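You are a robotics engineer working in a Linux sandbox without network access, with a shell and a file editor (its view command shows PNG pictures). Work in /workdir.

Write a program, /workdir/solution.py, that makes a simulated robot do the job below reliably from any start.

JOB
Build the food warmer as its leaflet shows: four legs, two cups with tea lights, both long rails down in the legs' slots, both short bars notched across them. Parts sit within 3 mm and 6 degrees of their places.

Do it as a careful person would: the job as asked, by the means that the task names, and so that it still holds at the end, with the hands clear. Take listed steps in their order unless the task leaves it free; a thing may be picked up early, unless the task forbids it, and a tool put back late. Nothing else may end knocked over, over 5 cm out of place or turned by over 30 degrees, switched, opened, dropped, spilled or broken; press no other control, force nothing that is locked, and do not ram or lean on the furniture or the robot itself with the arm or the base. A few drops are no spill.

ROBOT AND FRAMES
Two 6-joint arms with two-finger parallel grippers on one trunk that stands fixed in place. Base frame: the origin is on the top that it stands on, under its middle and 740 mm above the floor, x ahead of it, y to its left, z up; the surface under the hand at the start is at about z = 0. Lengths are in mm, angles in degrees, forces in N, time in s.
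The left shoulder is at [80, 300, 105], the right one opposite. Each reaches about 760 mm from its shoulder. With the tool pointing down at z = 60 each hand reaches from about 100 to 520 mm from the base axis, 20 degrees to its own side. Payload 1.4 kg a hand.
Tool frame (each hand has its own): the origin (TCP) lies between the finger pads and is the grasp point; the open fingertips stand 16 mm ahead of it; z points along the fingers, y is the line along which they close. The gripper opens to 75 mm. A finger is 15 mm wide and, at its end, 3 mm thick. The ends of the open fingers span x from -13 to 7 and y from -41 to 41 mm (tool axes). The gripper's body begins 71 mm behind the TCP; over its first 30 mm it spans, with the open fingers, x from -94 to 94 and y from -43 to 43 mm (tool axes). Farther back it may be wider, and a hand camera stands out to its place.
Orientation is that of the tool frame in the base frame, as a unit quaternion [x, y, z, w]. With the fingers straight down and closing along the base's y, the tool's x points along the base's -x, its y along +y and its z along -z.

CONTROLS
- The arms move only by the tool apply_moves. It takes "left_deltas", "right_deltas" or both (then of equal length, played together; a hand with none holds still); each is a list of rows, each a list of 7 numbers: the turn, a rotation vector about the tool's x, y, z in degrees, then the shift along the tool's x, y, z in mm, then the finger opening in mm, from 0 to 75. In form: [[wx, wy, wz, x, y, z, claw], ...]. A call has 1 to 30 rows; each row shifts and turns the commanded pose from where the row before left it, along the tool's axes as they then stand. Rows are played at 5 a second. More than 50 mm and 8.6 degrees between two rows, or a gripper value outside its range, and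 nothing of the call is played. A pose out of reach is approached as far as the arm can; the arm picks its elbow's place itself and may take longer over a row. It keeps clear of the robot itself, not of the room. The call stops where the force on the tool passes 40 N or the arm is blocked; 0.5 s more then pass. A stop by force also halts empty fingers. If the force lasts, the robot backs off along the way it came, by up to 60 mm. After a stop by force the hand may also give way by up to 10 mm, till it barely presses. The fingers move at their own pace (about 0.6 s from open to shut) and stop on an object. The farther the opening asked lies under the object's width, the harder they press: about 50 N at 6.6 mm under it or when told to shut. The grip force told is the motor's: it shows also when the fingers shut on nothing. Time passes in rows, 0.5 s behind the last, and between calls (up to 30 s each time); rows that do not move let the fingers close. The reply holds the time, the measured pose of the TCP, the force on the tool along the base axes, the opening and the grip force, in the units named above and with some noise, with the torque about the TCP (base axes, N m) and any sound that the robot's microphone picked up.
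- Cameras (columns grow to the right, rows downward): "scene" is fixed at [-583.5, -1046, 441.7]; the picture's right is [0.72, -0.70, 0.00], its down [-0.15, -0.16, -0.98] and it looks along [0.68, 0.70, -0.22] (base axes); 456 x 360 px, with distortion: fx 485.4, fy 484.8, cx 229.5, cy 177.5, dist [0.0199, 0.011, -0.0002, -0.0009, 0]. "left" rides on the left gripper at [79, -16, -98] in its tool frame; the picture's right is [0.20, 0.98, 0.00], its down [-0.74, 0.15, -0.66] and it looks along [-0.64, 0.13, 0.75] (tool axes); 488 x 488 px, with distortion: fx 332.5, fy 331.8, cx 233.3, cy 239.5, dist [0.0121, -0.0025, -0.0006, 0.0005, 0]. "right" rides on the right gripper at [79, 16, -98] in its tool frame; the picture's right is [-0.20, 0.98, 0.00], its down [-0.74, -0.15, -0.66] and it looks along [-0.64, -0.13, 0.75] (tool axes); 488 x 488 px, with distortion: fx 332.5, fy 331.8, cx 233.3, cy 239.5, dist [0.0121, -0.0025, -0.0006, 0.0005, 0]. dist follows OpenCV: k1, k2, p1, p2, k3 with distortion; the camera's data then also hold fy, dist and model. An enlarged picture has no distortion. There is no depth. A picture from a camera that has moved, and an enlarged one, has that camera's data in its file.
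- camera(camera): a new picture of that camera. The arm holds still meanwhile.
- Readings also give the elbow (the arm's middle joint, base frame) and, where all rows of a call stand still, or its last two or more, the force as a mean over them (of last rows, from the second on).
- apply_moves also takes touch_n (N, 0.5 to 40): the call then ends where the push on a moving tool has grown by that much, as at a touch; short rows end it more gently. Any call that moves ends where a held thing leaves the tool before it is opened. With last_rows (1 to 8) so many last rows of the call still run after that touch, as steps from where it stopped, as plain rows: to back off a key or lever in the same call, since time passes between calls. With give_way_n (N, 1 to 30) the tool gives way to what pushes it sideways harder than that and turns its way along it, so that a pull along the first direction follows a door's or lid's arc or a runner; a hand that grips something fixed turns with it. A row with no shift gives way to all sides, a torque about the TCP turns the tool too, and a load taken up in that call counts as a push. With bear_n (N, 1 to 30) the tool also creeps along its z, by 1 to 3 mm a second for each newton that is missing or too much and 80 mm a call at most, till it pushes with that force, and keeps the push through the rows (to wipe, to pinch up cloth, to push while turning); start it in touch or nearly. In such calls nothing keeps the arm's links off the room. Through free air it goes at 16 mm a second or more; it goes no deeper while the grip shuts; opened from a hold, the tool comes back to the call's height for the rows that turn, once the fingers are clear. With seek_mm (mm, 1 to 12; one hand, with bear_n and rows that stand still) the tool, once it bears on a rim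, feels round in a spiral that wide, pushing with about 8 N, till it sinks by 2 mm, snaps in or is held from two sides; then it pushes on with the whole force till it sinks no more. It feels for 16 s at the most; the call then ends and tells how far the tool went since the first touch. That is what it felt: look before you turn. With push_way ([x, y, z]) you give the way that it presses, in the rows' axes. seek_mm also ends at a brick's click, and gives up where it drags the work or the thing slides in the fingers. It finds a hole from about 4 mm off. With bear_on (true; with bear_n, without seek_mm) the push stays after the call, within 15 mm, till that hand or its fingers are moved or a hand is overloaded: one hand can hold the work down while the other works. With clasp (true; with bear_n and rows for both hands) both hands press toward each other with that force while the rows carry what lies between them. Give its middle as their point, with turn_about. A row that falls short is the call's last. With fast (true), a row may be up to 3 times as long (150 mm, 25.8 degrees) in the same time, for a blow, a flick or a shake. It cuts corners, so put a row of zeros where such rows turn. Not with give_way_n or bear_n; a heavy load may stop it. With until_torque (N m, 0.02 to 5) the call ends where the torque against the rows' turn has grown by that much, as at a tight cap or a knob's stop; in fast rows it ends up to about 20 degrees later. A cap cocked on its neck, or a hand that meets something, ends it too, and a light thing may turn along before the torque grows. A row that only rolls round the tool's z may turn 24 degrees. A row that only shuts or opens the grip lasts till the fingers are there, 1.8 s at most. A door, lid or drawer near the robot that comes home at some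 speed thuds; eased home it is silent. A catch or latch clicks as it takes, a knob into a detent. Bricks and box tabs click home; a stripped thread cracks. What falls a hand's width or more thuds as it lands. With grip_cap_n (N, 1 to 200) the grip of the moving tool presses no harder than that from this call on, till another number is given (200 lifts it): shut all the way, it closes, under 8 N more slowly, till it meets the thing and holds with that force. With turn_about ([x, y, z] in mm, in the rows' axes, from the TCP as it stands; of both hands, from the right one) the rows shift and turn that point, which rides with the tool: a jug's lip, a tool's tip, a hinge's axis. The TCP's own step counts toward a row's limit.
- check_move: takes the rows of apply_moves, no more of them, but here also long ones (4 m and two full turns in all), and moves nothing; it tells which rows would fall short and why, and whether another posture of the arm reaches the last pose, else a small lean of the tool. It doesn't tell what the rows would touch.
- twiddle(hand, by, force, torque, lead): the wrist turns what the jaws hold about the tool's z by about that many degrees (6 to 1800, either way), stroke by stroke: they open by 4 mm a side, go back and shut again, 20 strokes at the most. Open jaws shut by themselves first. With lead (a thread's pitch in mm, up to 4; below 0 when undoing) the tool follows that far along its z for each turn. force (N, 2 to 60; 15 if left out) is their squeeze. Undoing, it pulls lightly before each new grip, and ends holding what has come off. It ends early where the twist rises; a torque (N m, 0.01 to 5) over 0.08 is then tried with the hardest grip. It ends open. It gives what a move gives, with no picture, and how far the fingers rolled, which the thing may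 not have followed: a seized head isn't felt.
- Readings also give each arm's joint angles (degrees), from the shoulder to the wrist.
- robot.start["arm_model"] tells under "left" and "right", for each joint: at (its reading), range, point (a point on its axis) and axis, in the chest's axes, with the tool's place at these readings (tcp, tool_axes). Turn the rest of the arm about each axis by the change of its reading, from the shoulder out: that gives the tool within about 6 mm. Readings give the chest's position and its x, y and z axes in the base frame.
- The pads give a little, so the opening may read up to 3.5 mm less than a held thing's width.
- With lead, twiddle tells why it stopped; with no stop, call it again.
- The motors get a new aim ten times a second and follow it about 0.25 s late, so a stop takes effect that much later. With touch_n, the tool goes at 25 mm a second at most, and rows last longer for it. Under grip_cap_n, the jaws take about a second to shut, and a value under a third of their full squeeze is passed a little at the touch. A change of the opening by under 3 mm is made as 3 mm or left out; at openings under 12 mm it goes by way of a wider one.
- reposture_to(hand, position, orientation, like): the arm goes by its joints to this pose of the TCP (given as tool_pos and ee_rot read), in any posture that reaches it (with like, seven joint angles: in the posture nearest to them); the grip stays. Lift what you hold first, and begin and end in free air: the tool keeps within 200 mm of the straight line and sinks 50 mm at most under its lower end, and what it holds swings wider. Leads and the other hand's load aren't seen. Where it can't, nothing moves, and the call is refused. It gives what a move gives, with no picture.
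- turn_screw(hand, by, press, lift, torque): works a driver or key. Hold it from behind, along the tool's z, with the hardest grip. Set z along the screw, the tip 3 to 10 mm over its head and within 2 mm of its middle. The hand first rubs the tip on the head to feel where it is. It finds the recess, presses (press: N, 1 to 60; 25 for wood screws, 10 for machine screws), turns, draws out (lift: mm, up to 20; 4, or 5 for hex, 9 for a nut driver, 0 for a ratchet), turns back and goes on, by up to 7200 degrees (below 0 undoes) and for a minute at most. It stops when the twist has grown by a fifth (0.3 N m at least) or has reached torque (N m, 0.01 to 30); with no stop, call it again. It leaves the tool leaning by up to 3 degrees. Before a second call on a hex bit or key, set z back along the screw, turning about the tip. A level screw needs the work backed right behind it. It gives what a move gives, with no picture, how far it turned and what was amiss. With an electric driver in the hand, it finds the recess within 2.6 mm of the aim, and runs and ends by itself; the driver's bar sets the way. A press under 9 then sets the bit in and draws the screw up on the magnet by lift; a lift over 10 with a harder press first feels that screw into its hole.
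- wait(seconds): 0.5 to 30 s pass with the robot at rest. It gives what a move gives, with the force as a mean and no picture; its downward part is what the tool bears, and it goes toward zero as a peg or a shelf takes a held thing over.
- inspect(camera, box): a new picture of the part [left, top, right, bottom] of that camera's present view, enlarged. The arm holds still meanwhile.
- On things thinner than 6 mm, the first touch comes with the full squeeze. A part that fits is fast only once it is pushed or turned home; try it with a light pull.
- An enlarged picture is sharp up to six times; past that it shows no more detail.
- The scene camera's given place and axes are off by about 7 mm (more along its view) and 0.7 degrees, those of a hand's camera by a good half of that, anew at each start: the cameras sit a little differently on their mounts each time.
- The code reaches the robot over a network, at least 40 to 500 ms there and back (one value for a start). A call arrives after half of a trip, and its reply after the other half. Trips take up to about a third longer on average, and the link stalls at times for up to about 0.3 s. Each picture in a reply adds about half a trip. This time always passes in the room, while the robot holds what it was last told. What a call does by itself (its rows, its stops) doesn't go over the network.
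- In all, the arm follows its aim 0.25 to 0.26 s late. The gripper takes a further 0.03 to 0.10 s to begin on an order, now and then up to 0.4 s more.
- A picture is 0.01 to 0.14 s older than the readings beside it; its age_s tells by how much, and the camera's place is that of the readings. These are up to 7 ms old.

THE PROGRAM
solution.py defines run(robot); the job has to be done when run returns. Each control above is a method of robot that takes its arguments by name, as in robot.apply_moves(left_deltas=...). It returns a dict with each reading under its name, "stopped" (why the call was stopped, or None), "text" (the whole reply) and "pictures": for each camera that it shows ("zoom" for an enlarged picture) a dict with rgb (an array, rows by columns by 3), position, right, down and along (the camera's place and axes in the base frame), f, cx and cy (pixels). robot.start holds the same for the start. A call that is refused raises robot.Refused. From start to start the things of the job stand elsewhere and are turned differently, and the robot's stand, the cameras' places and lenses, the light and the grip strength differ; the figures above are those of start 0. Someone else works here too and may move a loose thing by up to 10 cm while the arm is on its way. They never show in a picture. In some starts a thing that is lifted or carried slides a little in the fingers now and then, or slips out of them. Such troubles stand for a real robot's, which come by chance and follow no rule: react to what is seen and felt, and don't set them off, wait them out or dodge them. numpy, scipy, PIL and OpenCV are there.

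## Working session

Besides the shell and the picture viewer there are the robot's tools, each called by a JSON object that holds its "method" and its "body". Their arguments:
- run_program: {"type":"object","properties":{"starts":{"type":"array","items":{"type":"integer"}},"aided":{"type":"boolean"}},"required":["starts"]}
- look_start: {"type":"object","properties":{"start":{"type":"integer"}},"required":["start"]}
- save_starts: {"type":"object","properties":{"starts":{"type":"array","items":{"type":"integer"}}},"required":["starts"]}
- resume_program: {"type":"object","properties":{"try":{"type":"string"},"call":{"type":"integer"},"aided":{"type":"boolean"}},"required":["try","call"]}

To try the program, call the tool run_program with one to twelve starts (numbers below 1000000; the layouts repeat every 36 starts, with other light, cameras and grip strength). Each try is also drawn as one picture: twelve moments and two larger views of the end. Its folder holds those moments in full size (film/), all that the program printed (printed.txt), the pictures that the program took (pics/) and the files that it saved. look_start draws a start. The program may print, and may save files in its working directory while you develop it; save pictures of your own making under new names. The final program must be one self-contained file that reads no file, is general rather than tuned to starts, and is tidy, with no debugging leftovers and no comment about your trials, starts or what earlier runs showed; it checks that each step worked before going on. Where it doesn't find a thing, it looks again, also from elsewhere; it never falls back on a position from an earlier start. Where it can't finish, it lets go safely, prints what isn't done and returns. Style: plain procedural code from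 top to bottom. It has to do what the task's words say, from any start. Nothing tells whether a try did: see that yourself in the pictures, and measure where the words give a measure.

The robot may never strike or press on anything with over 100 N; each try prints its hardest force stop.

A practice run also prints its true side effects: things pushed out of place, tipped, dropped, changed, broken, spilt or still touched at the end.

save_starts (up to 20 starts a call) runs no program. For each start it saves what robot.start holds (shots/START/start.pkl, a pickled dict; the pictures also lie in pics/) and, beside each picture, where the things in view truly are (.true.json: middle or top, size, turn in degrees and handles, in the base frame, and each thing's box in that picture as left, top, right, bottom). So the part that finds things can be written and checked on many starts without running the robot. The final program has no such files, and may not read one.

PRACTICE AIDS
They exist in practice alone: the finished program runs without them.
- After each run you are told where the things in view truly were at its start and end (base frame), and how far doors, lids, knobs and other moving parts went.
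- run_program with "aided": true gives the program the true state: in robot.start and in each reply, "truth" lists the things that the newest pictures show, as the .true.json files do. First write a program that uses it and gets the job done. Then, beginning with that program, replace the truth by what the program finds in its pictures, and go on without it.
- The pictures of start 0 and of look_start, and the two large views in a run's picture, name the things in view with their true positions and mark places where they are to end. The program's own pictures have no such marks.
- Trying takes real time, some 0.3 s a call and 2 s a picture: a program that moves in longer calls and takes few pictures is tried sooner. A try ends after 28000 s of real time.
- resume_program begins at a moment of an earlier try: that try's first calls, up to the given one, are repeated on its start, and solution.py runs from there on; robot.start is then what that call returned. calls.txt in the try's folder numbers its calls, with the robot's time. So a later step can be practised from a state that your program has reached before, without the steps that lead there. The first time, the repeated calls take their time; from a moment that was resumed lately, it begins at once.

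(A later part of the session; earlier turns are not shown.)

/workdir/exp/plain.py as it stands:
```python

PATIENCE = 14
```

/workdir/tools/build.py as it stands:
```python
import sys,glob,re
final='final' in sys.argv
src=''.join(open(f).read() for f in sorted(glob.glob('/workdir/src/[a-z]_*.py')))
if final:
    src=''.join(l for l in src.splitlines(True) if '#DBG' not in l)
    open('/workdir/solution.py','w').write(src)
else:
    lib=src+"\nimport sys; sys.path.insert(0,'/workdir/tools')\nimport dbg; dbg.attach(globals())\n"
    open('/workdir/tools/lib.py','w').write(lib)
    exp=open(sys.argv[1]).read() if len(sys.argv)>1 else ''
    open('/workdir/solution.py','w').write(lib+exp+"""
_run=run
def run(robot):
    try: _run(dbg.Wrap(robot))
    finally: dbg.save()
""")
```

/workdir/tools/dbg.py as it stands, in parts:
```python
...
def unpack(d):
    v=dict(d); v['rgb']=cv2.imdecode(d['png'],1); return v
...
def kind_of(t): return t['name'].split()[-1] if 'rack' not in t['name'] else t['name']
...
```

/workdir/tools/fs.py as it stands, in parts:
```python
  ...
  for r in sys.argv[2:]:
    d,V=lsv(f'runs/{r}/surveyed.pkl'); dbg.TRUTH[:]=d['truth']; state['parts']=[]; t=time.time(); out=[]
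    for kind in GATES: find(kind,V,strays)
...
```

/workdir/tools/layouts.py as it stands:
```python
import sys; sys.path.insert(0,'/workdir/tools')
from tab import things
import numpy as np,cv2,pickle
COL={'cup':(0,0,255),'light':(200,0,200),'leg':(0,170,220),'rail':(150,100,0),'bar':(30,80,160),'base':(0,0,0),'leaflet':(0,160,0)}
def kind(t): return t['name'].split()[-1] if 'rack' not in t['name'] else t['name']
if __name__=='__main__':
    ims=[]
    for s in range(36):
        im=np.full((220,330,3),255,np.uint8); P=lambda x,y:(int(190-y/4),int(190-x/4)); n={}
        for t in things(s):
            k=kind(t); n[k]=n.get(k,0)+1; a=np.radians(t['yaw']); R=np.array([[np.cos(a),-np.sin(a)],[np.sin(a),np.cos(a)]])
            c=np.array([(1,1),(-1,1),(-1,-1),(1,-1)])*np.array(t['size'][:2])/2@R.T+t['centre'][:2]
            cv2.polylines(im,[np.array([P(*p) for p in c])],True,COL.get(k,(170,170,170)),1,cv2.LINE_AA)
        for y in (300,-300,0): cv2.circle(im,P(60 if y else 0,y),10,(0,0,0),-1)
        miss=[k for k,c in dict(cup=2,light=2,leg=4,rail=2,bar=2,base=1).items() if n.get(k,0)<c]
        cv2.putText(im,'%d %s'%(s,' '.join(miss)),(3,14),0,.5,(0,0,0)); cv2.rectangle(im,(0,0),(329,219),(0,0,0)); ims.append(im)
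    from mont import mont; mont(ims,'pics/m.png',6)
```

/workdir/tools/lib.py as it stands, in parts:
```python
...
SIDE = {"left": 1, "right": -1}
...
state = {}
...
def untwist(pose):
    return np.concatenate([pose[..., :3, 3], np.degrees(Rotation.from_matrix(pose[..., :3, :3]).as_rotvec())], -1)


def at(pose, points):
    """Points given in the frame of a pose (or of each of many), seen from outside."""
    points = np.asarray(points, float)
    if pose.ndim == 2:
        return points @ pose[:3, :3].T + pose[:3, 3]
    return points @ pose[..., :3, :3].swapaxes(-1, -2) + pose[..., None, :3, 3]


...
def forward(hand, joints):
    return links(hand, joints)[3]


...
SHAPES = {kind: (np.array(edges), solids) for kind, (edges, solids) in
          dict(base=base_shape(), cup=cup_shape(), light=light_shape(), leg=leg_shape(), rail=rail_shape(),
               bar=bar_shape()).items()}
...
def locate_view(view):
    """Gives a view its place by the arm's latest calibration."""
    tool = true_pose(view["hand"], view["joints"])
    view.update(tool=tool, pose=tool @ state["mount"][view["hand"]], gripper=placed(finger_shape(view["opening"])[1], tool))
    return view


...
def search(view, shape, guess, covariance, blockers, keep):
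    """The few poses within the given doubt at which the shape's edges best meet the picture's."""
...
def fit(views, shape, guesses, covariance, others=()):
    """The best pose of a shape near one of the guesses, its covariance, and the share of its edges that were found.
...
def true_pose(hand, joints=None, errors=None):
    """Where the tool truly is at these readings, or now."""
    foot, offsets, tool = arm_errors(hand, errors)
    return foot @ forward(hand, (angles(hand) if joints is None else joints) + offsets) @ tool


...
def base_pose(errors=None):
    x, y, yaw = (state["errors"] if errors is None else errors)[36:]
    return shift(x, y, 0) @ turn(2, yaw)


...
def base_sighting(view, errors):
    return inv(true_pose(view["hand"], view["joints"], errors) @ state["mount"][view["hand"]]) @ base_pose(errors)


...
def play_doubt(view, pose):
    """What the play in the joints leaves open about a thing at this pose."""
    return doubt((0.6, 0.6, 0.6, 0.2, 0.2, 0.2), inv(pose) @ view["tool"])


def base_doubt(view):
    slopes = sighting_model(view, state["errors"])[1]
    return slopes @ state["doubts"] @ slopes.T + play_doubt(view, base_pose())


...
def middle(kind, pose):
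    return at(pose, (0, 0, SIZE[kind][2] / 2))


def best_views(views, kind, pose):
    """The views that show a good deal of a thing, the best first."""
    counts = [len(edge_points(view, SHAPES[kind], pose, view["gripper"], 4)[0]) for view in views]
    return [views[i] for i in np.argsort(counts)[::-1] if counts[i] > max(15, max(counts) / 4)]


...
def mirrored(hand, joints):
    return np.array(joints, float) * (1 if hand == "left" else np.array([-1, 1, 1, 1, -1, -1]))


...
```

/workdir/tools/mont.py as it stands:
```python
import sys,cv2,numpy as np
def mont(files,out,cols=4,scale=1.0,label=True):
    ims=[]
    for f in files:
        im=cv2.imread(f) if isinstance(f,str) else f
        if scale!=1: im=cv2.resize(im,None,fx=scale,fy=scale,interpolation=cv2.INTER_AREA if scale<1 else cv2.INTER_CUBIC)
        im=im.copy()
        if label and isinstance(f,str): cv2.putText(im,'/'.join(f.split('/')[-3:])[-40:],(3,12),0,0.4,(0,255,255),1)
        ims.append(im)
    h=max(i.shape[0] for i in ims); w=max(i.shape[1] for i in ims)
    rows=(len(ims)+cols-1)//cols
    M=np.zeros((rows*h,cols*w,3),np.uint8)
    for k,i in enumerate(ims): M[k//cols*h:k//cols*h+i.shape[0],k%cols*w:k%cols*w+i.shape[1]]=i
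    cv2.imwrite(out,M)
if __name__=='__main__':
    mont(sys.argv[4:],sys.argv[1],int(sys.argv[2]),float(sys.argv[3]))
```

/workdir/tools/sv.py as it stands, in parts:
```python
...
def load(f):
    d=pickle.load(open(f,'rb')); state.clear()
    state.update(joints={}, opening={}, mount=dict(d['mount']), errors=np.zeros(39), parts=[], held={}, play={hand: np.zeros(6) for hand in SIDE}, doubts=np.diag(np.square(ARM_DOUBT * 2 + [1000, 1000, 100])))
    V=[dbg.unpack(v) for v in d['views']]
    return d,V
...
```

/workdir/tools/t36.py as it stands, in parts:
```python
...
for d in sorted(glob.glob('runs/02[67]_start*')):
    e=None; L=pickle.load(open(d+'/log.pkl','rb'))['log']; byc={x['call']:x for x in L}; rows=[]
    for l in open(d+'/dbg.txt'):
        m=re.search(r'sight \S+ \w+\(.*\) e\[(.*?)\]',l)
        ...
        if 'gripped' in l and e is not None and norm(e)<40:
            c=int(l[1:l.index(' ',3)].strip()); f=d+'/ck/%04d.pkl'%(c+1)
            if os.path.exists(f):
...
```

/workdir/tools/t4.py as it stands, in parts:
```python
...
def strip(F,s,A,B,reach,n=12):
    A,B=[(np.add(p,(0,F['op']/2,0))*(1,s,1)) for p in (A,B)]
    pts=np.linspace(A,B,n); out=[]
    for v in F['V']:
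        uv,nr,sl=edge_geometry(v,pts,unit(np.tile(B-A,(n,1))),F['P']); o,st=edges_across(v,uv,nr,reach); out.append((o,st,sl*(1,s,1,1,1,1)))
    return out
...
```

```bash
cd /workdir; cat tools/sv.py; cat tools/dbg.py; cat > tools/t37.py <<'E'
from sv import *
np.set_printoptions(precision=1,suppress=True,linewidth=200)
for d in sorted(glob.glob('runs/02[67]_start*')):
    cks=sorted(glob.glob(d+'/ck/0*.pkl'))
    for f in (cks[0],cks[-1]):
        s=pickle.load(open(f,'rb'))['state']; e=s['errors']
        print(d[5:],'L',e[:6],e[6:12],'R',e[18:24],e[24:30])
E
python tools/t37.py
```

```text
import sys,glob,pickle,time,os; sys.path.insert(0,'/workdir/tools'); os.chdir('/workdir')
from lib import *
from layouts import kind as kind_of
from mont import mont
dbg.SAVE[0]=False; QUIET=[True]
_say=dbg.say; dbg.say=lambda *a: None if QUIET[0] else _say(*a)
FILES=sorted(glob.glob('runs/*/survey.pkl'))
def tpose(t):
    P=shift(*t['centre'])@turn(2,t['yaw'])
    if t['tilt']>45: P=P@turn(0,t['tilt'])
    return P@shift(0,0,-t['size'][2]/2)
def load(f):
    d=pickle.load(open(f,'rb')); state.clear()
    state.update(joints={}, opening={}, mount=dict(d['mount']), errors=np.zeros(39), parts=[], held={}, play={hand: np.zeros(6) for hand in SIDE}, doubts=np.diag(np.square(ARM_DOUBT * 2 + [1000, 1000, 100])))
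    V=[dbg.unpack(v) for v in d['views']]
    return d,V
def truths(d,k): return [tpose(t) for t in d['truth'] if kind_of(t)==k]
def loadc(f):
    d,V=load(f); state.update(pickle.load(open(f.replace('survey','cal'),'rb'))); V=[locate_view(v) for v in V if v['focal']<350]
    return d,V
import numpy as np, cv2, pickle, os, time
np.set_printoptions(precision=2,suppress=True,linewidth=170)
G={}; LOG=[]; N=[0]; T0=time.time(); CALLS=[0]; SAVE=[True]
def attach(g): G.clear(); G['g']=g
def say(*a):
    s=' '.join(('%.2f'%x if isinstance(x,(float,np.floating)) else str(x)) for x in a)
    if SAVE[0]:
        with open('dbg.txt','a') as f: f.write('[%3d %4.0fs] %s\n'%(CALLS[0],time.time()-T0,s))
    else: print(s)
def noted(r):
    st=G['g']['state']
    if 'aim' in st:
        LOG.append(dict(call=CALLS[0],aim={k:np.array(v) for k,v in st['aim'].items()},q=dict(st['joints']),r={k:v for k,v in r.items() if k not in('pictures','arm_model','truth')}))
def overlay(v,shape,pose,bl,im=None,col=(0,255,0),step=5):
    g=G['g']
    if im is None: im=v['rgb'][:,:,::-1].copy()
    P,D=g['edge_points'](v,shape,pose,bl,step)
    for u in g['pixels'](v,g['at'](pose,P)): cv2.circle(im,(int(u[0]*16),int(u[1]*16)),8,col,-1,cv2.LINE_AA,4)
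    return im
def fitted(views,shape,res,blockers,guess,cov=None):
    g=G['g']; N[0]+=1; kind=([k for k,s in list(g['SHAPES'].items())+list(g['HELD_SHAPES'].items()) if s is shape]+['warmer' if len(shape[0])>100 else 'fingers'])[0]
    say('fit',N[0],kind,'share',res[2],'off',g['untwist'](np.linalg.inv(guess)@res[0]),'sd',np.sqrt(np.diag(res[1])))
    if not SAVE[0]: return
    os.makedirs('fits',exist_ok=True)
    for i,(v,b) in enumerate(zip(views,blockers)):
        im=overlay(v,shape,res[0],b); cv2.putText(im,'%d %s %.2f'%(N[0],kind,res[2]),(4,482),0,0.5,(0,255,255),1)
        cv2.imwrite('fits/%03d_%d_%s.jpg'%(N[0],i,kind),im,[1,88])
    pickle.dump(dict(views=[pack(v) for v in views],kind=kind,shape=shape,res=res,blockers=blockers,guess=guess,cov=cov),open('fits/%03d.pkl'%N[0],'wb'))
def pack(v):
    d={k:x for k,x in v.items() if k not in('image','maps','rgb','labels')}; d['png']=cv2.imencode('.png',v['rgb'])[1]; return d
def unpack(d):
    v=dict(d); v['rgb']=cv2.imdecode(d['png'],1); return v
class Wrap:
    def __init__(s,r): s.r=r; s.start=r.start; s.Refused=r.Refused; s.truth=r.start.get('truth'); seen_truth(s.truth)
    def __getattr__(s,k):
        f=getattr(s.r,k)
        def call(**kw):
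            CALLS[0]+=1
            r=forced(f,kw) if k=='apply_moves' and HAZARD[0] else f(**kw)
            if 'truth' in r and r.get('pictures'): s.truth=r['truth']; seen_truth(s.truth)
            return r
        return call
def save(): pickle.dump(dict(log=LOG,led=LED),open('log.pkl','wb'))

LED=[]; TRUTH=[]
def led(hand,path,moving,way,free):
    st=G['g']['state']; LED.append(dict(call=CALLS[0],hand=hand,start=path[0],end=path[-1],n=len(path),moving=moving,way=way,free=free,aim=st['aim'][hand],q=st['joints'][hand],play=st['play'][hand],sag=st['sag'][hand],drag=st['drag'][hand]))
def kind_of(t): return t['name'].split()[-1] if 'rack' not in t['name'] else t['name']
NOW=[]
def seen_truth(T):
    NOW[:]=NOW[-12:]+[T or []]
    for t in T or []:
        TRUTH[:]=[o for o in TRUTH if not(o['name']==t['name'] and np.linalg.norm(np.subtract(o['centre'],t['centre']))<3)]+[t]
def off(kind,P):
    g=G['g']; T=[t for t in TRUTH if kind_of(t)==kind]; m=g['middle'](kind,P)
    if not T: return '%s %s y%.0f t%.0f'%(kind,m.round(),g['yaw_of'](P),g['tilt_of'](P))
    t=min(T,key=lambda t:np.linalg.norm(m-t['centre']))
    return '%s(%.0f,%.0f) e%s y%.0f t%.0f'%(kind,*m[:2],(m-t['centre']).round(),0 if kind in('cup','light') else (g['yaw_of'](P)-t['yaw']+90)%180-90,g['tilt_of'](P))
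def parts():
    g=G['g']; say('PARTS',*[off(p['kind'],g['pose_of'](p)) for p in g['state']['parts']],'base',g['state']['errors'][36:])
def keep(views):
    st=G['g']['state']; say('fixtures',*[np.linalg.inv(b[0])[:3,3] for b in st['fixtures']]); say('errors',st['errors'][:18],st['errors'][18:36])
    if SAVE[0]: pickle.dump(dict(views=[pack(v) for v in views],truth=TRUTH,state={k:v for k,v in st.items() if k not in('robot','reply')}),open('surveyed.pkl','wb'))
def checkpoint():
    st=G['g']['state']
    if not SAVE[0]: return
    os.makedirs('ck',exist_ok=True); say('CK',CALLS[0],'placed',len(G['g']['on_warmer']()),'held',[(h,p['kind']) for h,p in st['held'].items()])
    pickle.dump(dict(state={k:v for k,v in st.items() if k!='robot'},truth=TRUTH,calls=CALLS[0],n=N[0]),open('ck/%04d.pkl'%CALLS[0],'wb'))
def restore(robot,f):
    d=pickle.load(open(f,'rb')); st=G['g']['state']; st.clear(); st.update(d['state'],robot=robot); st.setdefault('given_up',[]); st.setdefault('tried',[]); TRUTH[:]=d['truth']; CALLS[0]=d['calls']; N[0]=d['n']
def looked(kind,views):
    st=G['g']['state']
    if SAVE[0]: pickle.dump(dict(kind=kind,views=[pack(v) for v in views],truth=NOW,state={k:v for k,v in st.items() if k not in('robot','reply')}),open('looked_%04d.pkl'%CALLS[0],'wb'))

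HAZARD=[0]; RNG=[None]; DROPS=[0]
def forced(f,kw):
    """practice only: lets a held part go in the middle of a move"""
    st=G['g']['state']
    if RNG[0] is None: RNG[0]=np.random.default_rng(int(abs(st['given_mount']['left'][0,3]+st['errors'][36])*1e4)+CALLS[0])
    for hand,part in st['held'].items():
        rows=kw.get(hand+'_deltas')
        if rows and rows[0][6]==0 and part.get('dropped',0)<1 and DROPS[0]<HAZARD[1]:
            for i,row in enumerate(rows):
                if RNG[0].random()<HAZARD[0]*(0.001+0.0004*np.linalg.norm(row[3:6])):
                    rows=[list(x) for x in rows[:i+2]]; w=min(part['width']+10,75)
                    for x in rows[i:]: x[6]=w
                    rows=(rows+[[0]*6+[w]]+[[0]*7]*4)[-30:] if len(rows)<=25 else None
                    if rows is None: break
                    r=dict(f(**{hand+'_deltas':rows})); r['stopped']='FORCED the held thing left the tool'; DROPS[0]+=1
                    say('DROP',part['kind'],hand,G['g']['pose_of'](part)[:3,3],r[hand+'_tool_pos'])
                    return r
    return f(**kw)
026_start1 L [ 1.4  0.3 -1.5  0.3 -0.5  0. ] [ 0.1  0.4 -0.   1.1  0.3 -0.4] R [-0.9 -1.   0.1 -0.3 -0.7  0. ] [ 0.4  0.5  0.2 -1.  -0.3 -4.6]
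026_start1 L [ 1.1  0.4 -1.9  0.2 -0.3  0. ] [ 0.2  0.6 -0.4  1.4  0.5 -0.4] R [-0.5 -1.2  4.3 -0.9 -0.7  0. ] [ 0.4  0.4  0.7 -1.5 -0.1 -4.4]
026_start15 L [-1.6  2.3 -1.3  0.3 -0.5 -0. ] [-0.8  0.4 -0.4 -1.4 -0.6 -1.3] R [ 1.  -1.9 -0.8 -0.1 -0.7 -0. ] [-1.   0.7  0.2  0.9 -0.4  1.2]
026_start15 L [-1.6  2.5 -2.   0.4 -0.2 -0. ] [-0.8  0.  -0.4 -1.4 -0.6 -1.3] R [ 1.1 -2.   0.5 -0.2 -0.5 -0. ] [-0.8  0.9 -0.1  1.2 -0.7  1.3]
026_start16 L [ 2.8  3.3 -1.3  0.6 -0.6  0. ] [ 2.   0.6  0.2  2.1 -3.6  0.2] R [-1.2 -3.  -1.3 -0.4 -1.1  0. ] [ 0.7  0.8 -0.  -1.4  0.9 -3.3]
026_start16 L [ 1.8  1.9 -0.8  0.  -0.6  0. ] [ 2.4  1.4  0.   2.2 -3.5  0.4] R [-0.2 -1.7 -1.6 -0.1 -1.3  0. ] [ 0.8  1.   0.  -1.5  0.8 -3.4]
026_start17 L [-0.6 -0.2  0.3  0.3 -0.2  0. ] [ 0.5  0.1 -0.4 -3.3  0.5 -1.5] R [-2.1  0.4  1.8 -0.1 -0.2  0. ] [ 0.5  1.  -1.  -5.3 -0.3 -3.6]
026_start17 L [ 0.2 -0.4  0.4  0.4 -0.2  0. ] [ 0.5  1.  -1.7 -2.5  0.5 -1.2] R [-2.9  0.7  1.8 -0.1 -0.2  0. ] [ 0.3  1.  -1.  -5.3 -0.3 -3.6]
026_start18 L [-1.8  2.7 -0.7  0.4 -0.5 -0. ] [-0.5  0.3 -0.3 -1.3 -0.8 -0.6] R [ 1.  -2.1 -1.2 -0.2 -0.6 -0. ] [-0.8  0.6  0.1  1.  -0.   2.1]
026_start18 L [-1.6  3.9  1.3  0.6 -0.5 -0. ] [-0.5  0.6 -0.4 -1.3 -0.8 -0.5] R [ 0.7 -3.3 -0.  -0.5 -0.3 -0. ] [-0.7  0.4 -0.1  1.1 -0.1  2.4]
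026_start19 L [-4.6  2.2 -0.6  0.2 -0.3 -0. ] [-1.9  0.2 -0.5 -3.1  0.6 -0.2] R [ 2.9 -1.3 -1.3 -0.2 -0.8 -0. ] [-2.1  0.8  0.2  2.7  0.9  1.8]
026_start19 L [-4.2  2.5  0.3  0.3 -0.4 -0. ] [-2.   0.4 -0.3 -3.4  0.6 -0.3] R [ 2.5 -1.6 -2.  -0.1 -0.4 -0. ] [-2.1  0.7 -0.2  3.   0.6  1.7]
026_start20 L [ 1.6  0.6 -3.3  0.2 -0.6  0. ] [ 0.   0.5 -0.5  1.7  1.3 -0.3] R [-0.6 -1.6  0.4 -0.3 -0.3 -0. ] [-0.   0.3  0.4  0.1  0.7  0.7]
026_start20 L [ 1.3  0.1 -4.   0.1 -1.2 -0. ] [ 0.2  1.1 -0.1  1.3  1.5 -0.4] R [-0.2 -1.2  0.4 -0.3 -0.3  0. ] [0.2 0.2 0.4 0.1 0.7 0.7]
026_start21 L [ 0.8 -0.4 -2.4  0.2 -0.5  0. ] [0.2 0.1 0.  1.4 1.3 1.3] R [-0.9 -0.8 -0.6 -0.1 -0.6  0. ] [ 0.8  0.7 -0.2 -1.  -0.5  0.5]
026_start21 L [ 0.9 -1.1 -1.7 -0.  -0.7  0. ] [ 0.3  0.7 -0.   1.2  1.2  1.5] R [-1.1 -0.1  1.1 -0.4 -0.5  0. ] [ 0.7  0.4  0.3 -1.3 -0.4  0.3]
026_start22 L [ 0.5  4.2 -3.2 -0.1 -0.5  0. ] [ 1.3  0.2 -0.   2.4 -3.2  1.1] R [-0.9 -3.   0.9 -0.2 -0.5  0. ] [ 0.9  0.8  0.1 -0.6 -0.3  1.2]
026_start22 L [ 0.8  3.8 -4.7 -0.1 -0.8  0. ] [ 1.6  0.6 -0.3  2.6 -3.2  1.5] R [-1.1 -2.6  0.9 -0.2 -0.5  0. ] [ 1.   0.8  0.1 -0.6 -0.2  1.3]
026_start4 L [-4.1 -2.4 -0.8 -0.   0.  -0. ] [-2.1 -0.3 -0.4 -3.1 -1.3  1.1] R [ 2.8  1.6 -1.1 -0.5 -0.2 -0. ] [-2.9 -1.1  3.3  3.3 -0.7 -2.6]
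026_start4 L [-6.7  0.2 -0.3  0.1 -0.1 -0. ] [-1.7 -0.  -0.3 -2.9 -2.4  1.5] R [ 5.7 -1.  -2.9 -1.  -1.1 -0. ] [-2.4 -0.3  1.7  4.5 -0.6 -1.3]
026_start8 L [-1.8  1.3 -0.7  0.3 -0.4 -0. ] [-0.1  0.4 -0.4 -2.4 -1.4 -1.6] R [ 0.6 -0.  -0.2 -0.2 -0.8 -0. ] [-0.3  0.5  0.2 -1.  -2.  -0.3]
026_start8 L [-1.   1.2  0.6  0.4 -0.7  0. ] [-0.   0.7 -0.1 -2.7 -1.5 -1.6] R [-0.  -0.2  1.3 -0.3 -0.9 -0. ] [-0.4  0.8  0.2 -1.2 -1.8 -0.4]
026_start9 L [-1.6  1.1 -1.9  0.4 -0.2 -0. ] [-1.2 -0.1 -0.4 -1.1 -1.   1.7] R [ 1.2 -0.7 -1.1 -0.  -0.2 -0. ] [-0.7  0.3  0.1  2.8 -2.8  0.1]
026_start9 L [-1.6  1.3 -1.9  0.2 -0.7 -0. ] [-1.   0.5 -0.3 -1.3 -1.2  1.8] R [ 1.2 -0.9 -1.4 -0.3 -0.1 -0. ] [-0.6  0.1 -0.2  3.1 -2.8  0.1]
027_start23 L [-4.2  3.1 -0.5  0.1 -0.1 -0. ] [-1.7  0.1 -0.8 -3.7 -0.  -0.6] R [ 2.3 -1.6 -0.4 -0.3 -0.7 -0. ] [-1.7  0.5  0.4  1.   0.1  0.7]
027_start23 L [-4.   3.4 -0.8 -0.  -0.  -0. ] [-1.6  0.5 -1.2 -3.5 -0.1 -0.3] R [ 2.1 -1.9  1.9 -0.8 -0.5 -0. ] [-1.8  0.4  0.3  1.1  0.1  0.8]
027_start24 L [ 0.1  0.3 -0.7  0.1 -0.8 -0. ] [-0.6  0.6  0.1 -0.   1.5  2.2] R [-0.8 -1.5 -0.2 -0.1 -0.8  0. ] [ 0.1  1.   0.1  0.4 -0.8  3.3]
027_start24 L [ 0.4 -0.2  0.5  0.1 -0.9 -0. ] [-0.5  1.   0.4 -0.3  1.4  2.4] R [-1.1 -1.  -0.2 -0.1 -0.8 -0. ] [ 0.   1.   0.1  0.4 -0.8  3.3]
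027_start25 L [ 0.7 -0.8 -1.4  0.4 -0.4  0. ] [ 0.2  0.   0.   0.5 -0.6 -0.4] R [-0.4  0.9  0.6  0.  -0.8  0. ] [ 1.   0.4  0.7 -0.8 -3.2 -4.3]
027_start25 L [ 0.8 -1.6 -0.2  0.4 -0.5  0. ] [ 0.3  0.3  0.3  0.2 -0.6 -0.2] R [-0.6  1.7  1.1 -0.1 -0.9  0. ] [ 0.8  0.5  1.  -1.  -3.1 -4.6]
027_start26 L [-4.1  3.9  0.2  0.3 -0.6 -0. ] [-1.1  0.4  0.1 -2.6 -2.  -1. ] R [ 2.7 -2.2 -0.9 -0.3 -0.2 -0. ] [-1.   1.2 -0.4  4.  -1.4 -0.8]
027_start26 L [-4.9  3.1 -1.8 -0.1 -1.  -0. ] [-0.9  1.1 -0.2 -2.6 -2.  -1. ] R [ 3.5 -1.6 -0.8 -0.3 -0.2 -0. ] [-0.9  1.1 -0.4  4.  -1.4 -0.8]
027_start27 L [-3.2  2.2 -0.7  0.6 -0.  -0. ] [-0.8 -0.1 -0.6 -1.7 -1.7 -3.2] R [ 2.5 -0.4 -0.8  0.1 -0.6 -0. ] [-0.8  0.8  0.2  1.8 -3.   1.6]
027_start27 L [-3.4  2.  -0.3  0.3 -0.  -0. ] [-0.7  0.6 -1.1 -1.6 -1.8 -3.2] R [ 2.7 -0.3 -1.1 -0.4 -0.4 -0. ] [-1.   0.8 -0.6  2.5 -2.7  1.5]
027_start28 L [-2.3  2.6 -1.3  0.3 -0.5 -0. ] [-1.6  0.4 -0.1  0.5 -0.9  1.7] R [ 3.1 -2.1 -2.3 -0.8 -0.4 -0. ] [-1.6  0.4  1.1  5.7 -0.4  2.1]
027_start28 L [-1.9  3.5  0.9  0.1 -0.6 -0. ] [-1.6  1.3 -0.4  0.4 -1.1  2. ] R [ 2.8 -3.  -3.6 -0.9 -0.3 -0. ] [-1.6  1.2 -0.5  6.7 -0.5  2.4]
027_start29 L [-2.3  2.  -0.9  0.4 -0.4 -0. ] [-1.1  0.3 -0.2 -1.1 -0.9 -2. ] R [ 2.5 -1.  -1.8 -0.5 -1.  -0. ] [-0.6  0.7  0.5  2.5 -2.2 -1.7]
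027_start29 L [-2.5  1.7 -1.7  0.5 -0.5 -0. ] [-0.9  0.6 -0.6 -0.9 -1.  -1.9] R [ 2.6 -0.6 -2.8 -0.5 -0.9 -0. ] [-0.7  0.7  0.2  2.8 -2.3 -2. ]
027_start30 L [-0.2  4.3  0.6  0.1 -0.3  0. ] [ 1.9  0.3 -0.1 -2.  -3.  -2.3] R [-1.  -3.6  1.  -0.1 -0.6  0. ] [ 0.5  1.3 -0.4 -3.4  0.8 -0. ]
027_start30 L [ 0.4  4.2  0.8  0.3 -0.8  0. ] [ 1.9  0.8  0.4 -2.3 -3.  -2.3] R [-1.6 -3.5  1.  -0.1 -0.6  0. ] [ 0.6  1.3 -0.4 -3.4  0.8  0. ]
027_start31 L [-2.4 -3.9 -2.  -0.  -0.3 -0. ] [-1.3  0.2 -0.5 -2.8  1.8  4.6] R [-0.5  2.8  0.5 -0.2 -0.9 -0. ] [-0.4  0.7  0.3 -1.  -2.3 -0.4]
027_start31 L [-1.2 -4.2 -1.7 -0.1 -1.  -0. ] [-1.1  0.8 -0.1 -2.8  1.6  4.8] R [-1.7  3.1  0.5 -0.2 -0.9 -0. ] [-0.4  0.7  0.3 -1.  -2.3 -0.4]
027_start32 L [ 1.1  1.  -1.9 -0.2 -0.9  0. ] [ 0.7  0.3  0.4  2.7  0.1 -3.6] R [-1.2  1.4  1.6 -0.  -0.8  0. ] [ 1.3  0.7  1.1  0.2 -2.7  1.5]
027_start32 L [ 0.9  1.  -4.5 -0.2 -0.9  0. ] [ 0.6  0.5  0.1  2.7  0.  -3.8] R [-1.1  1.4  1.6 -0.  -0.8  0. ] [ 1.2  0.7  1.1  0.2 -2.7  1.5]
027_start33 L [-1.2  0.6 -1.5  0.3 -0.4 -0. ] [-0.7  0.1 -0.2 -1.3  0.4 -0.5] R [ 0.4 -0.4 -0.8 -0.2 -0.6 -0. ] [-0.4  0.4  0.2  0.3 -0.7  0.5]
027_start33 L [-1.   1.  -0.1  0.3 -0.5 -0. ] [-0.8  0.5  0.1 -1.7  0.4 -0.7] R [ 0.3 -0.8 -0.8 -0.2 -0.6 -0. ] [-0.4  0.4  0.2  0.3 -0.7  0.5]
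027_start34 L [-2.4 -0.2 -0.5 -0.  -0.1 -0. ] [-1.8  0.  -0.3 -2.2  2.3 -2. ] R [ 1.4 -0.1 -0.3 -0.1 -0.9 -0. ] [-1.   0.4  0.7  0.9 -1.8  5. ]
027_start34 L [-2.3  0.3  1.1  0.  -0.5 -0. ] [-1.8  0.7 -0.2 -2.4  2.3 -2.1] R [ 1.3 -0.6 -0.1 -0.3 -0.8 -0. ] [-1.   0.3  0.6  1.  -1.8  5. ]
```

```bash
cd /workdir; cat src/a_geometry.py | sed -n 1,170p; grep -n "def locate_view" -A14 src/*.py; grep -n "def make_view" -A16 src/*.py; grep -n "def best_views" -A12 src/*.py
```

```text
"""Builds the food warmer: cups, tea lights, legs, rails and bars, in the order of its leaflet.

Poses are 4 x 4 matrices in the base frame, in mm and degrees. Parts are found by their colour and
measured by fitting their edges to the hand cameras' pictures. A part's frame lies in the middle of its
underside, with x along its length or its slot.
"""
import itertools

import cv2
import numpy as np
from numpy.linalg import inv, norm
from scipy.spatial import ConvexHull, cKDTree
from scipy.spatial.transform import Rotation

SIDE = {"left": 1, "right": -1}
OTHER = {"left": "right", "right": "left"}
CORNERS = ((1, 1), (-1, 1), (-1, -1), (1, -1))
state = {}


# ---------------------------------------------------------------- poses and solids

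def turn(axis, degrees):
    """A turn about axis 0, 1 or 2. Like shift, it also takes arrays."""
    angle = np.radians(degrees)
    i, j = (axis + 1) % 3, (axis + 2) % 3
    pose = np.tile(np.eye(4), np.shape(angle) + (1, 1))
    pose[..., i, i] = pose[..., j, j] = np.cos(angle)
    pose[..., j, i] = np.sin(angle)
    pose[..., i, j] = -np.sin(angle)
    return pose


def shift(x, y, z):
    pose = np.tile(np.eye(4), np.broadcast(x, y, z).shape + (1, 1))
    pose[..., 0, 3], pose[..., 1, 3], pose[..., 2, 3] = x, y, z
    return pose


def twist(step):
    """The pose for a shift and a rotation vector, six numbers in all."""
    step = np.asarray(step, float)
    pose = shift(step[..., 0], step[..., 1], step[..., 2])
    pose[..., :3, :3] = Rotation.from_rotvec(np.radians(step[..., 3:])).as_matrix()
    return pose


def untwist(pose):
    return np.concatenate([pose[..., :3, 3], np.degrees(Rotation.from_matrix(pose[..., :3, :3]).as_rotvec())], -1)


def at(pose, points):
    """Points given in the frame of a pose (or of each of many), seen from outside."""
    points = np.asarray(points, float)
    if pose.ndim == 2:
        return points @ pose[:3, :3].T + pose[:3, 3]
    return points @ pose[..., :3, :3].swapaxes(-1, -2) + pose[..., None, :3, 3]


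def unit(vectors):
    return vectors / np.maximum(norm(vectors, axis=-1, keepdims=True), 1e-9)


def yaw_of(pose):
    return np.degrees(np.arctan2(pose[1, 0], pose[0, 0]))


def tilt_of(pose):
    return np.degrees(np.arccos(np.clip(pose[2, 2], -1, 1)))


def carry_over(pose):
    """Takes a small twist from the frame of the pose into the outer frame."""
    axes = pose[:3, :3]
    return np.block([[axes, np.radians(np.cross(pose[:3, 3], axes.T).T)], [np.zeros((3, 3)), axes]])


def doubt(deviations, frame=np.eye(4)):
    """The covariance of a twist that has these deviations in the given frame."""
    carry = carry_over(frame)
    return carry @ np.diag(np.square(deviations)) @ carry.T


def narrower(first, second):
    """What is left of two independent doubts."""
    return inv(inv(first + 1e-6 * np.eye(6)) + inv(second + 1e-6 * np.eye(6)))


def box(low, high):
    """A solid is convex and is kept as its corners and its planes (normal, distance)."""
    low, high = np.minimum(low, high), np.maximum(low, high)
    corners = np.array(list(itertools.product(*zip(low, high))), float)
    return corners, np.c_[np.r_[np.eye(3), -np.eye(3)], np.r_[high, -low]]


def hull(corners):
    planes = np.unique(ConvexHull(corners).equations.round(4), axis=0)
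    return np.array(corners, float), planes * [1, 1, 1, -1]


def rim(radius, z, count, centre=(0, 0)):
    angle = np.arange(count) * 2 * np.pi / count
    return np.c_[centre[0] + radius * np.cos(angle), centre[1] + radius * np.sin(angle), np.full(count, z)]


def drum(radius, low, high, centre=(0, 0), count=16):
    return hull(np.r_[rim(radius, low, count, centre), rim(radius, high, count, centre)])


def placed(solids, pose):
    moved = []
    for corners, planes in solids:
        normals = planes[:, :3] @ pose[:3, :3].T
        moved.append((at(pose, corners), np.c_[normals, planes[:, 3] + normals @ pose[:3, 3]]))
    return moved


def hidden(points, eye, solids, grow):
    """Which of the points lie behind a solid as seen from the eye."""
    result = np.zeros(len(points), bool)
    for _, planes in solids:
        rate = (points - eye) @ planes[:, :3].T
        rate[np.abs(rate) < 1e-9] = 1e-9
        cut = (planes[:, 3] + grow - planes[:, :3] @ eye) / rate
        result |= np.where(rate < 0, cut, 0).max(1) < np.where(rate > 0, cut, 1).min(1).clip(max=1)
    return result


# ---------------------------------------------------------------- the arms

UPPER_ARM, FOREARM, FOREARM_ANGLE = 264, np.hypot(245, 60), np.arctan2(60, 245)
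FLANGE_TO_TOOL = turn(1, 90) @ shift(44, 0, 166.3)
LOWEST, HIGHEST = np.array([-140, -87, -65, -87.5, -87.5, -117.5]), np.array([140, 117, 84, 87.5, 87.5, 117.5])
TOOL_DOWN = turn(1, 180)


def links(hand, joints):
    """The frames of elbow, wrist, hand root and tool at these joint angles."""
    q = np.moveaxis(joints, -1, 0)
    elbow = shift(60, 300 * SIDE[hand], 105) @ turn(2, q[0]) @ shift(20, 0, 0) @ turn(1, q[1]) @ shift(0, 0, UPPER_ARM)
    wrist = elbow @ turn(1, q[2]) @ shift(245, 0, 60)
    root = wrist @ turn(1, q[3]) @ shift(74, 0, 0)
    return elbow, wrist, root, root @ turn(2, q[4]) @ turn(0, q[5]) @ FLANGE_TO_TOOL


def forward(hand, joints):
    return links(hand, joints)[3]


def inverse(hand, pose):
    """The joint angles for a pose of the tool, or for each of many. A stretched elbow is past its limit."""
    flange = shift(-60, -300 * SIDE[hand], -105) @ pose @ inv(FLANGE_TO_TOOL)
    swing = np.arctan2(flange[..., 1, 3], flange[..., 0, 3])
    flange = turn(2, -np.degrees(swing)) @ flange
    side = np.arcsin(np.clip(flange[..., 1, 0], -1, 1))
    pitch = np.arctan2(-flange[..., 2, 0], flange[..., 0, 0])
    roll = np.arctan2(-flange[..., 1, 2], flange[..., 1, 1])
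    out, up = flange[..., 0, 3] - 20 - 74 * np.cos(pitch), flange[..., 2, 3] + 74 * np.sin(pitch)
    bend = np.arccos(np.clip((out ** 2 + up ** 2 - UPPER_ARM ** 2 - FOREARM ** 2) / (2 * UPPER_ARM * FOREARM), -1, 1))
    shoulder = np.arctan2(out, up) - np.arctan2(FOREARM * np.sin(bend), UPPER_ARM + FOREARM * np.cos(bend))
    elbow = bend + FOREARM_ANGLE - np.pi / 2
    return np.degrees(np.stack([swing, shoulder, elbow, pitch - shoulder - elbow, side, roll], -1))


def joint_room(joints):
    """How many degrees the nearest joint limit is away. The elbow's limit lies short of the stretch."""
    return np.minimum(joints - LOWEST, HIGHEST - joints).min(-1)
src/c_fit.py:25:def locate_view(view):
src/c_fit.py-26-    """Gives a view its place by the arm's latest calibration."""
src/c_fit.py-27-    tool = true_pose(view["hand"], view["joints"])
src/c_fit.py-28-    view.update(tool=tool, pose=tool @ state["mount"][view["hand"]], gripper=placed(finger_shape(view["opening"])[1], tool))
src/c_fit.py-29-    return view
src/c_fit.py-30-
src/c_fit.py-31-
src/c_fit.py-32-def pixels(view, points):
src/c_fit.py-33-    local = (points - view["pose"][:3, 3]) @ view["pose"][:3, :3]
src/c_fit.py-34-    return local[..., :2] / np.maximum(local[..., 2:], 1) * view["focal"] + view["centre"]
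src/c_fit.py-35-
src/c_fit.py-36-
src/c_fit.py-37-def in_sight(view, points, blockers, border=4):
src/c_fit.py-38-    """Which points lie in the picture with no blocker in front of them."""
src/c_fit.py-39-    uv, eye = pixels(view, points), view["pose"][:3, 3]
src/c_fit.py:9:def make_view(picture, hand):
src/c_fit.py-10-    """A picture without distortion, with the gripper that hides part of it."""
src/c_fit.py-11-    rgb, focal, centre = picture["rgb"], picture["f"], np.array([picture["cx"], picture["cy"]])
src/c_fit.py-12-    if "dist" in picture:
src/c_fit.py-13-        lens = np.array([[focal, 0, centre[0]], [0, picture["fy"], centre[1]], [0, 0, 1]])
src/c_fit.py-14-        ideal = np.array([[focal, 0, centre[0]], [0, focal, centre[1]], [0, 0, 1]])
src/c_fit.py-15-        maps = cv2.initUndistortRectifyMap(lens, np.array(picture["dist"]), None, ideal, rgb.shape[1::-1], cv2.CV_32FC1)
src/c_fit.py-16-        rgb = cv2.remap(rgb, *maps, cv2.INTER_CUBIC, borderMode=cv2.BORDER_REPLICATE)
src/c_fit.py-17-    track(hand, camera_pose(picture) @ inv(state["given_mount"][hand]))
src/c_fit.py-18-    return locate_view(dict(rgb=rgb, focal=focal, centre=centre, hand=hand, joints=angles(hand), opening=state["opening"][hand]))
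src/c_fit.py-19-
src/c_fit.py-20-
src/c_fit.py-21-def smooth(view):
src/c_fit.py-22-    return cv2.GaussianBlur(view["rgb"].astype(np.float32) + 12, (0, 0), 0.7)
src/c_fit.py-23-
src/c_fit.py-24-
src/c_fit.py-25-def locate_view(view):
src/f_find.py:107:def best_views(views, kind, pose):
src/f_find.py-108-    """The views that show a good deal of a thing, the best first."""
src/f_find.py-109-    counts = [len(edge_points(view, SHAPES[kind], pose, view["gripper"], 4)[0]) for view in views]
src/f_find.py-110-    return [views[i] for i in np.argsort(counts)[::-1] if counts[i] > max(15, max(counts) / 4)]
src/f_find.py-111-
src/f_find.py-112-
src/f_find.py-113-def resting_guesses(kind, views):
src/f_find.py-114-    """For each patch of a part's colour on the table: its score, the poses that would explain it, and their doubt."""
src/f_find.py-115-    found = []
src/f_find.py-116-    for colours, heights, half_length, half_width, lean, poses in RESTS[kind]:
src/f_find.py-117-        yaw = 2.5 if half_length > half_width else 12 if kind == "leg" else 0.1
src/f_find.py-118-        covariance = doubt((5, 4, 4, lean, min(lean, 2), yaw), inv(poses[0]))
src/f_find.py-119-        found += [(score - (norm(patch[:2, 3] - base_pose()[:2, 3]) / 900) ** 2, patch @ np.array(poses), covariance)
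```

```bash
cd /workdir; python tools/build.py exp/plain.py >/dev/null; cat > tools/t38.py <<'E'
from sv import *
import re
OUT={}
for d in sorted(glob.glob('runs/02[67]_start*')):
    D=pickle.load(open(d+'/surveyed.pkl','rb')); state.clear(); state.update(D['state']); state['parts']=[]
    V=[locate_view(dbg.unpack(v)) for v in D['views']]
    M=[]
    for h in SIDE:
        vs=[v for v in V if v['hand']==h]; use=best_views(vs[:11],'base',base_pose())[:4]+vs[11:]
        for v in use:
            seen,cov,share=fit([v],SHAPES['base'],[base_pose()],base_doubt(v)*4,())
            if share>0.35: M.append((h,v['joints'],inv(v['pose'])@seen,4*cov+play_doubt(v,seen)))
    tb=[t for t in D['truth'] if kind_of(t)=='base' or 'base' in t['name']]
    L=pickle.load(open(d+'/log.pkl','rb'))['log']; byc={x['call']:x for x in L}; rows=[]; e=None
    s0=dict(state)
    for l in open(d+'/dbg.txt'):
        m=re.search(r'sight \S+ \w+\((\S+),(\S+)\) e\[(.*?)\]',l)
        if m: e=np.array(m[3].split(),float); cs=int(l[1:l.index(' ',3)].strip())
        if 'gripped' in l and e is not None and norm(e)<40:
            c=int(l[1:l.index(' ',3)].strip()); f=d+'/ck/%04d.pkl'%(c+1)
            if os.path.exists(f):
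                state.clear(); state.update(pickle.load(open(f,'rb'))['state'])
                if not state['held']: continue
                h=list(state['held'])[0]; p=state['held'][h]; q=byc[max(k for k in byc if k<=cs)]['q'][h]
                mid=middle(p['kind'],p['origin'])
                rows.append((h,q,at(inv(true_pose(h,q)),mid),mid-e))
    OUT[d[5:]]=dict(M=M,rows=rows,state={k:s0[k] for k in('errors','doubts','mount','given_mount')},base=tb[0] if tb else None)
    print(d,len(M),len(rows),tb[0]['centre'] if tb else None,s0['errors'][36:])
pickle.dump(OUT,open('/tmp/cal.pkl','wb'))
E
time python tools/t38.py
```

```text
runs/026_start1 20 20 [420.0, 4.0, 18.0] [419.82   3.75  -1.29]
runs/026_start15 20 13 [342.0, 130.0, 18.0] [346.03 124.3  -91.04]
runs/026_start16 19 12 [234.0, 11.0, 18.0] [231.56  11.47 -87.24]
runs/026_start17 20 7 [458.0, 44.0, 18.0] [476.53  46.97  -1.55]
runs/026_start18 20 16 [424.0, 50.0, 18.0] [425.35  45.18   7.72]
runs/026_start19 20 17 [377.0, 51.0, 18.0] [379.06  43.41   0.2 ]
runs/026_start20 18 15 [390.0, 267.0, 18.0] [385.93 269.91  -5.36]
runs/026_start21 19 13 [286.0, 132.0, 18.0] [283.59 135.4   21.96]
runs/026_start22 18 7 [312.0, -470.0, 37.0] [339.25 387.27  -7.19]
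runs/026_start4 12 14 [362.0, -520.0, 37.0] [260.29 314.74 -86.8 ]
runs/026_start8 20 8 [355.0, 7.0, 18.0] [360.77   1.81 -91.19]
runs/026_start9 19 14 [226.0, 129.0, 18.0] [227.23 125.58  64.46]
runs/027_start23 20 12 [358.0, 37.0, 18.0] [364.54  29.19  -3.95]
runs/027_start24 19 12 [463.0, 161.0, 18.0] [461.45 162.23   0.58]
runs/027_start25 20 12 [342.0, 30.0, 18.0] [339.58  27.08 -89.96]
runs/027_start26 19 12 [519.0, 130.0, 18.0] [520.47 116.44   7.71]
runs/027_start27 20 12 [400.0, 52.0, 18.0] [402.1   40.87  -1.22]
runs/027_start28 20 11 [368.0, 42.0, 18.0] [355.93  33.74 -92.81]
runs/027_start29 20 12 [391.0, 34.0, 18.0] [388.2   25.65  82.26]
runs/027_start30 18 12 [367.0, 277.0, 18.0] [374.94 281.47  -5.12]
runs/027_start31 18 12 [295.0, 169.0, 18.0] [303.92 167.25  -6.8 ]
runs/027_start32 17 10 [362.0, -420.0, 37.0] [304.77 424.83  74.09]
runs/027_start33 20 10 [350.0, 80.0, 18.0] [352.29  77.4   -5.87]
runs/027_start34 20 12 [342.0, 130.0, 18.0] [347.04 124.99 -91.37]
real	1m28.759s
user	1m25.194s
sys	0m3.253s
```

```bash
cd /workdir; cat > tools/t39.py <<'E'
from sv import *
from scipy.optimize import least_squares
np.set_printoptions(precision=1,suppress=True,linewidth=200)
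C=pickle.load(open('/tmp/cal.pkl','rb'))
REF=[(s,*p) for s in (-45,0,45) for p in ((0,45,45,0,0),(40,0,45,0,0))]
def solve(c,arm,tcp,oracle=False,refs=None):
    state.clear(); state.update(c['state'])
    W=[np.linalg.cholesky(inv(n)).T for *_,n in c['M']]; x0=c['state']['errors']
    sd=np.array(arm*2,float)
    def res(x):
        r=[x[:36]/sd]
        for (h,q,m,n),w in zip(c['M'],W): r.append(w@untwist(inv(base_sighting(dict(hand=h,joints=q),x))@m))
        if tcp:
            for h in SIDE:
                q=np.array([mirrored(h,j) for j in (refs or REF)],float); r.append(((true_pose(h,q,x)-forward(h,q))[:,:3,3]/tcp).ravel())
        if oracle:
            for h,q,p,t in c['rows']: r.append((at(true_pose(h,q,x),p)-t)/1.5)
        return np.concatenate(r)
    s=least_squares(res,x0,loss='soft_l1',f_scale=3,max_nfev=12,x_scale=np.r_[sd,5,5,1]); x=s.x
    e=np.array([at(true_pose(h,q,x),p)-t for h,q,p,t in c['rows']])
    return x,e,s.cost
if __name__=='__main__':
    for k,c in C.items():
        x,e,cost=solve(c,[15,15,8,.6,.6,.01]+[1.5]*3+[3]*3+[.7]*3+[.2]*3,0,True)
        d=[(true_pose(h,np.array([.5,25,0,75,0,0]),x)-forward(h,np.array([.5,25,0,75,0,0])))[:3,3] for h in SIDE]
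        print(k[4:],'L',x[:5],x[6:12],d[0],'R',x[18:23],x[24:30],d[1],'rms %.1f'%np.sqrt((e**2).mean()))
E
time python tools/t39.py
```

```text
start1 L [ 5.2  1.8 -3.   0.1 -0.6] [-0.2  0.5 -0.1  1.3  0.3 -0.3] [0.1 0.8 0.9] R [-2.4  2.5  0.5 -0.3 -0.8] [-0.   0.5  0.4 -1.2 -0.2 -4.7] [ 0.3 -1.6 -0.4] rms 2.1
start15 L [-7.   2.8 -1.9  0.1 -0.6] [ 0.1  0.5 -0.3 -1.4 -0.5 -1.3] [-0.   0.1 -1.5] R [ 4.5 -0.9 -1.6 -0.2 -0.7] [-0.   0.6  0.1  1.  -0.4  1.3] [-0.1 -1.3  0.4] rms 1.2
start16 L [10.1  4.8 -3.5  0.3 -0.6] [ 0.9  0.8 -0.2  2.4 -3.6  0.2] [ 1.4 -0.8  0.8] R [-4.5  0.3 -2.3 -0.3 -1.2] [-0.3  0.7  0.  -1.3  0.9 -3.3] [-0.  -0.6 -1.6] rms 1.0
start17 L [-14.1   2.2   0.5  -0.1  -0.5] [-0.4  0.4  0.  -3.7  0.5 -1.4] [ 0.6  0.7 -3.7] R [-26.3   3.6   3.2  -0.1  -0.2] [-0.4  0.8 -0.6 -5.6 -0.3 -3.6] [-0.2 -1.9 -5.6] rms 1.0
start18 L [-5.   2.1 -2.4  0.3 -0.8] [ 0.2  0.4 -0.1 -1.3 -0.7 -0.6] [ 0.5 -0.1 -0.9] R [ 5.3 -2.5 -2.6 -0.3 -0.6] [ 0.1  0.5 -0.2  1.3 -0.   2.3] [ 0.9 -0.4  0.9] rms 1.1
start19 L [-14.7  -0.5  -1.8  -0.   -0.2] [-0.2  0.  -0.3 -3.4  0.7 -0.2] [ 1.   0.  -3.6] R [13.  -2.6 -2.8 -0.2 -0.8] [-0.3  0.8 -0.   3.   0.9  1.8] [ 0.5 -0.2  3.3] rms 1.3
start20 L [ 7.1 -1.  -5.3 -0.1 -1. ] [-0.3  0.6 -0.1  1.5  1.4 -0.2] [0.8 0.9 1.6] R [-0.5 -2.9  1.1 -0.3 -0.3] [-0.3  0.3  0.4  0.   0.8  0.8] [-2.7 -1.5  0.4] rms 1.3
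start21 L [ 4.6 -2.2 -5.6  0.  -0.7] [-0.4  0.6 -0.7  1.9  1.3  1.4] [0.5 0.1 0.8] R [-4.  -2.8 -0.5 -0.3 -0.6] [ 0.3  0.6 -0.3 -1.  -0.4  0.5] [ 0.7 -2.  -0.7] rms 1.8
start22 L [11.8  1.8 -6.8 -0.1 -0.9] [ 0.8  0.7 -0.7  2.9 -3.2  1.4] [ 3.2 -2.5  1.6] R [ 2.1 -5.8  3.2 -0.3 -0.5] [ 0.3  0.8  0.2 -0.8 -0.3  1.3] [ 3.8 -3.7  0. ] rms 0.9
start4 L [-12.2   4.   -0.3  -0.2  -0.1] [ 0.2 -0.  -0.3 -2.7 -2.   1.5] [ 0.1  0.2 -2.5] R [17.2  2.4 -3.8 -0.8 -0.3] [-0.4 -0.3  1.1  4.7 -1.  -2.2] [-6.1 -2.8  4.2] rms 1.0
start8 L [-9.1  3.5 -1.6  0.1 -0.6] [ 0.3  0.2  0.  -2.6 -1.4 -1.5] [ 1.4 -0.3 -3.3] R [-5.3  3.7  0.4 -0.2 -0.7] [-0.1  0.4  0.4 -1.2 -2.1 -0.3] [-2.1 -1.9 -0.7] rms 1.9
start9 L [-5.4 -0.1 -2.2  0.1 -0.5] [ 0.3  0.3 -0.1 -1.2 -1.1  1.9] [ 0.6 -0.6 -1.3] R [10.6 -0.4 -2.2 -0.1 -0.1] [ 0.7  0.3 -0.3  3.2 -2.9  0.1] [ 0.3 -5.4  2.9] rms 1.1
start23 L [-17.2   0.9  -1.1  -0.4  -0.4] [-0.   0.4 -0.4 -4.   0.  -0.4] [ 0.6  1.  -4.5] R [ 6.9 -3.   0.2 -0.5 -0.8] [0.  0.5 0.5 1.  0.1 0.9] [ 0.  -1.3  2.8] rms 1.4
start24 L [ 3.4 -2.7 -2.6 -0.  -1.1] [-0.3  0.8  0.3 -0.1  1.5  2.3] [ 1.3  1.3 -0.6] R [ 3.4 -3.6  0.1 -0.1 -0.9] [ 0.3  1.1  0.1  0.4 -0.8  3.4] [ 0.8 -1.5 -0.5] rms 0.8
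start25 L [ 4.   1.9 -2.6  0.1 -0.6] [ 0.1  0.1  0.4  0.4 -0.5 -0.4] [ 0.5 -0.   0.2] R [ 1.5  4.9  1.1 -0.2 -0.8] [ 1.   0.2  1.  -0.9 -3.2 -4.4] [ 0.7 -2.3  0.7] rms 1.1
start26 L [-9.2  4.6 -0.1  0.2 -0.9] [ 0.4  0.6  0.4 -3.  -2.  -1.1] [ 0.2  0.2 -2.9] R [15.4  0.6 -2.  -0.2 -0.3] [ 0.5  1.3 -0.7  4.4 -1.4 -1. ] [ 0.9 -1.9  3. ] rms 1.2
start27 L [-9.7  4.8 -0.5  0.2 -0.1] [ 0.3  0.1 -0.3 -2.  -1.6 -3.3] [ 1.1 -1.  -2.4] R [ 8.5  2.6 -0.1 -0.2 -0.6] [ 0.4  0.8  0.   2.  -2.9  1.8] [ 0.3 -3.   2.5] rms 1.1
start28 L [ 1.8  0.4 -2.2  0.  -0.7] [ 0.3  0.8 -0.3  0.6 -0.9  1.8] [ 0.6  0.2 -0.5] R [27.5 -4.6 -3.8 -1.2 -0.4] [ 0.4  0.4  0.2  6.3 -0.3  2.4] [ 1.8 -0.5  6.7] rms 0.9
start29 L [-3.6  3.  -1.5  0.2 -0.6] [ 0.1  0.4  0.1 -1.2 -0.9 -2. ] [ 0.9 -0.6 -1.4] R [13.9  1.7 -2.8 -0.5 -1.1] [ 0.7  0.7  0.3  2.7 -2.3 -1.8] [ 1.2 -2.2  3. ] rms 0.7
start30 L [-4.4  5.2  1.4 -0.1 -0.8] [ 0.9  0.6  0.6 -2.4 -3.  -2.3] [ 1.7 -0.1 -1.4] R [-16.6  -3.7   3.   -0.2  -0.7] [-0.3  1.3 -0.1 -3.8  0.9  0.2] [-1.4 -2.2 -4.4] rms 1.2
start31 L [-10.9  -6.4  -0.2  -0.3  -0.8] [-0.4  0.6  0.4 -3.3  1.8  4.6] [ 0.4  1.  -3.9] R [-3.1  2.   1.2 -0.1 -0.9] [ 0.3  0.6  0.6 -1.2 -2.3 -0.7] [-1.2 -3.3 -0.7] rms 1.1
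start32 L [13.3  0.6 -4.7 -0.1 -1.3] [ 0.2  1.1 -0.2  2.9  0.1 -3.7] [ 1.5 -1.8  2.1] R [ 3.6  2.2  4.  -0.1 -0.6] [ 0.6  0.6  1.4 -0.  -2.7  1.1] [-3.3 -2.3  0.3] rms 1.1
start33 L [-5.6 -0.8 -2.9  0.1 -0.6] [ 0.   0.4 -0.3 -1.3  0.4 -0.5] [ 1.2  0.1 -2.3] R [ 2.8 -0.9 -1.1 -0.2 -0.6] [ 0.2  0.3  0.2  0.3 -0.7  0.5] [ 0.8 -0.9  0.6] rms 0.7
start34 L [-9.7 -0.3 -0.7 -0.1 -0.4] [-0.7  0.4 -0.2 -2.4  2.4 -2.1] [ 1.2  1.3 -2.8] R [ 6.4 -0.4 -0.7 -0.1 -0.9] [ 0.3  0.4  0.6  1.  -1.8  5.2] [-0.4 -0.3  1.9] rms 1.0
real	0m34.132s
user	0m33.728s
sys	0m0.080s
```

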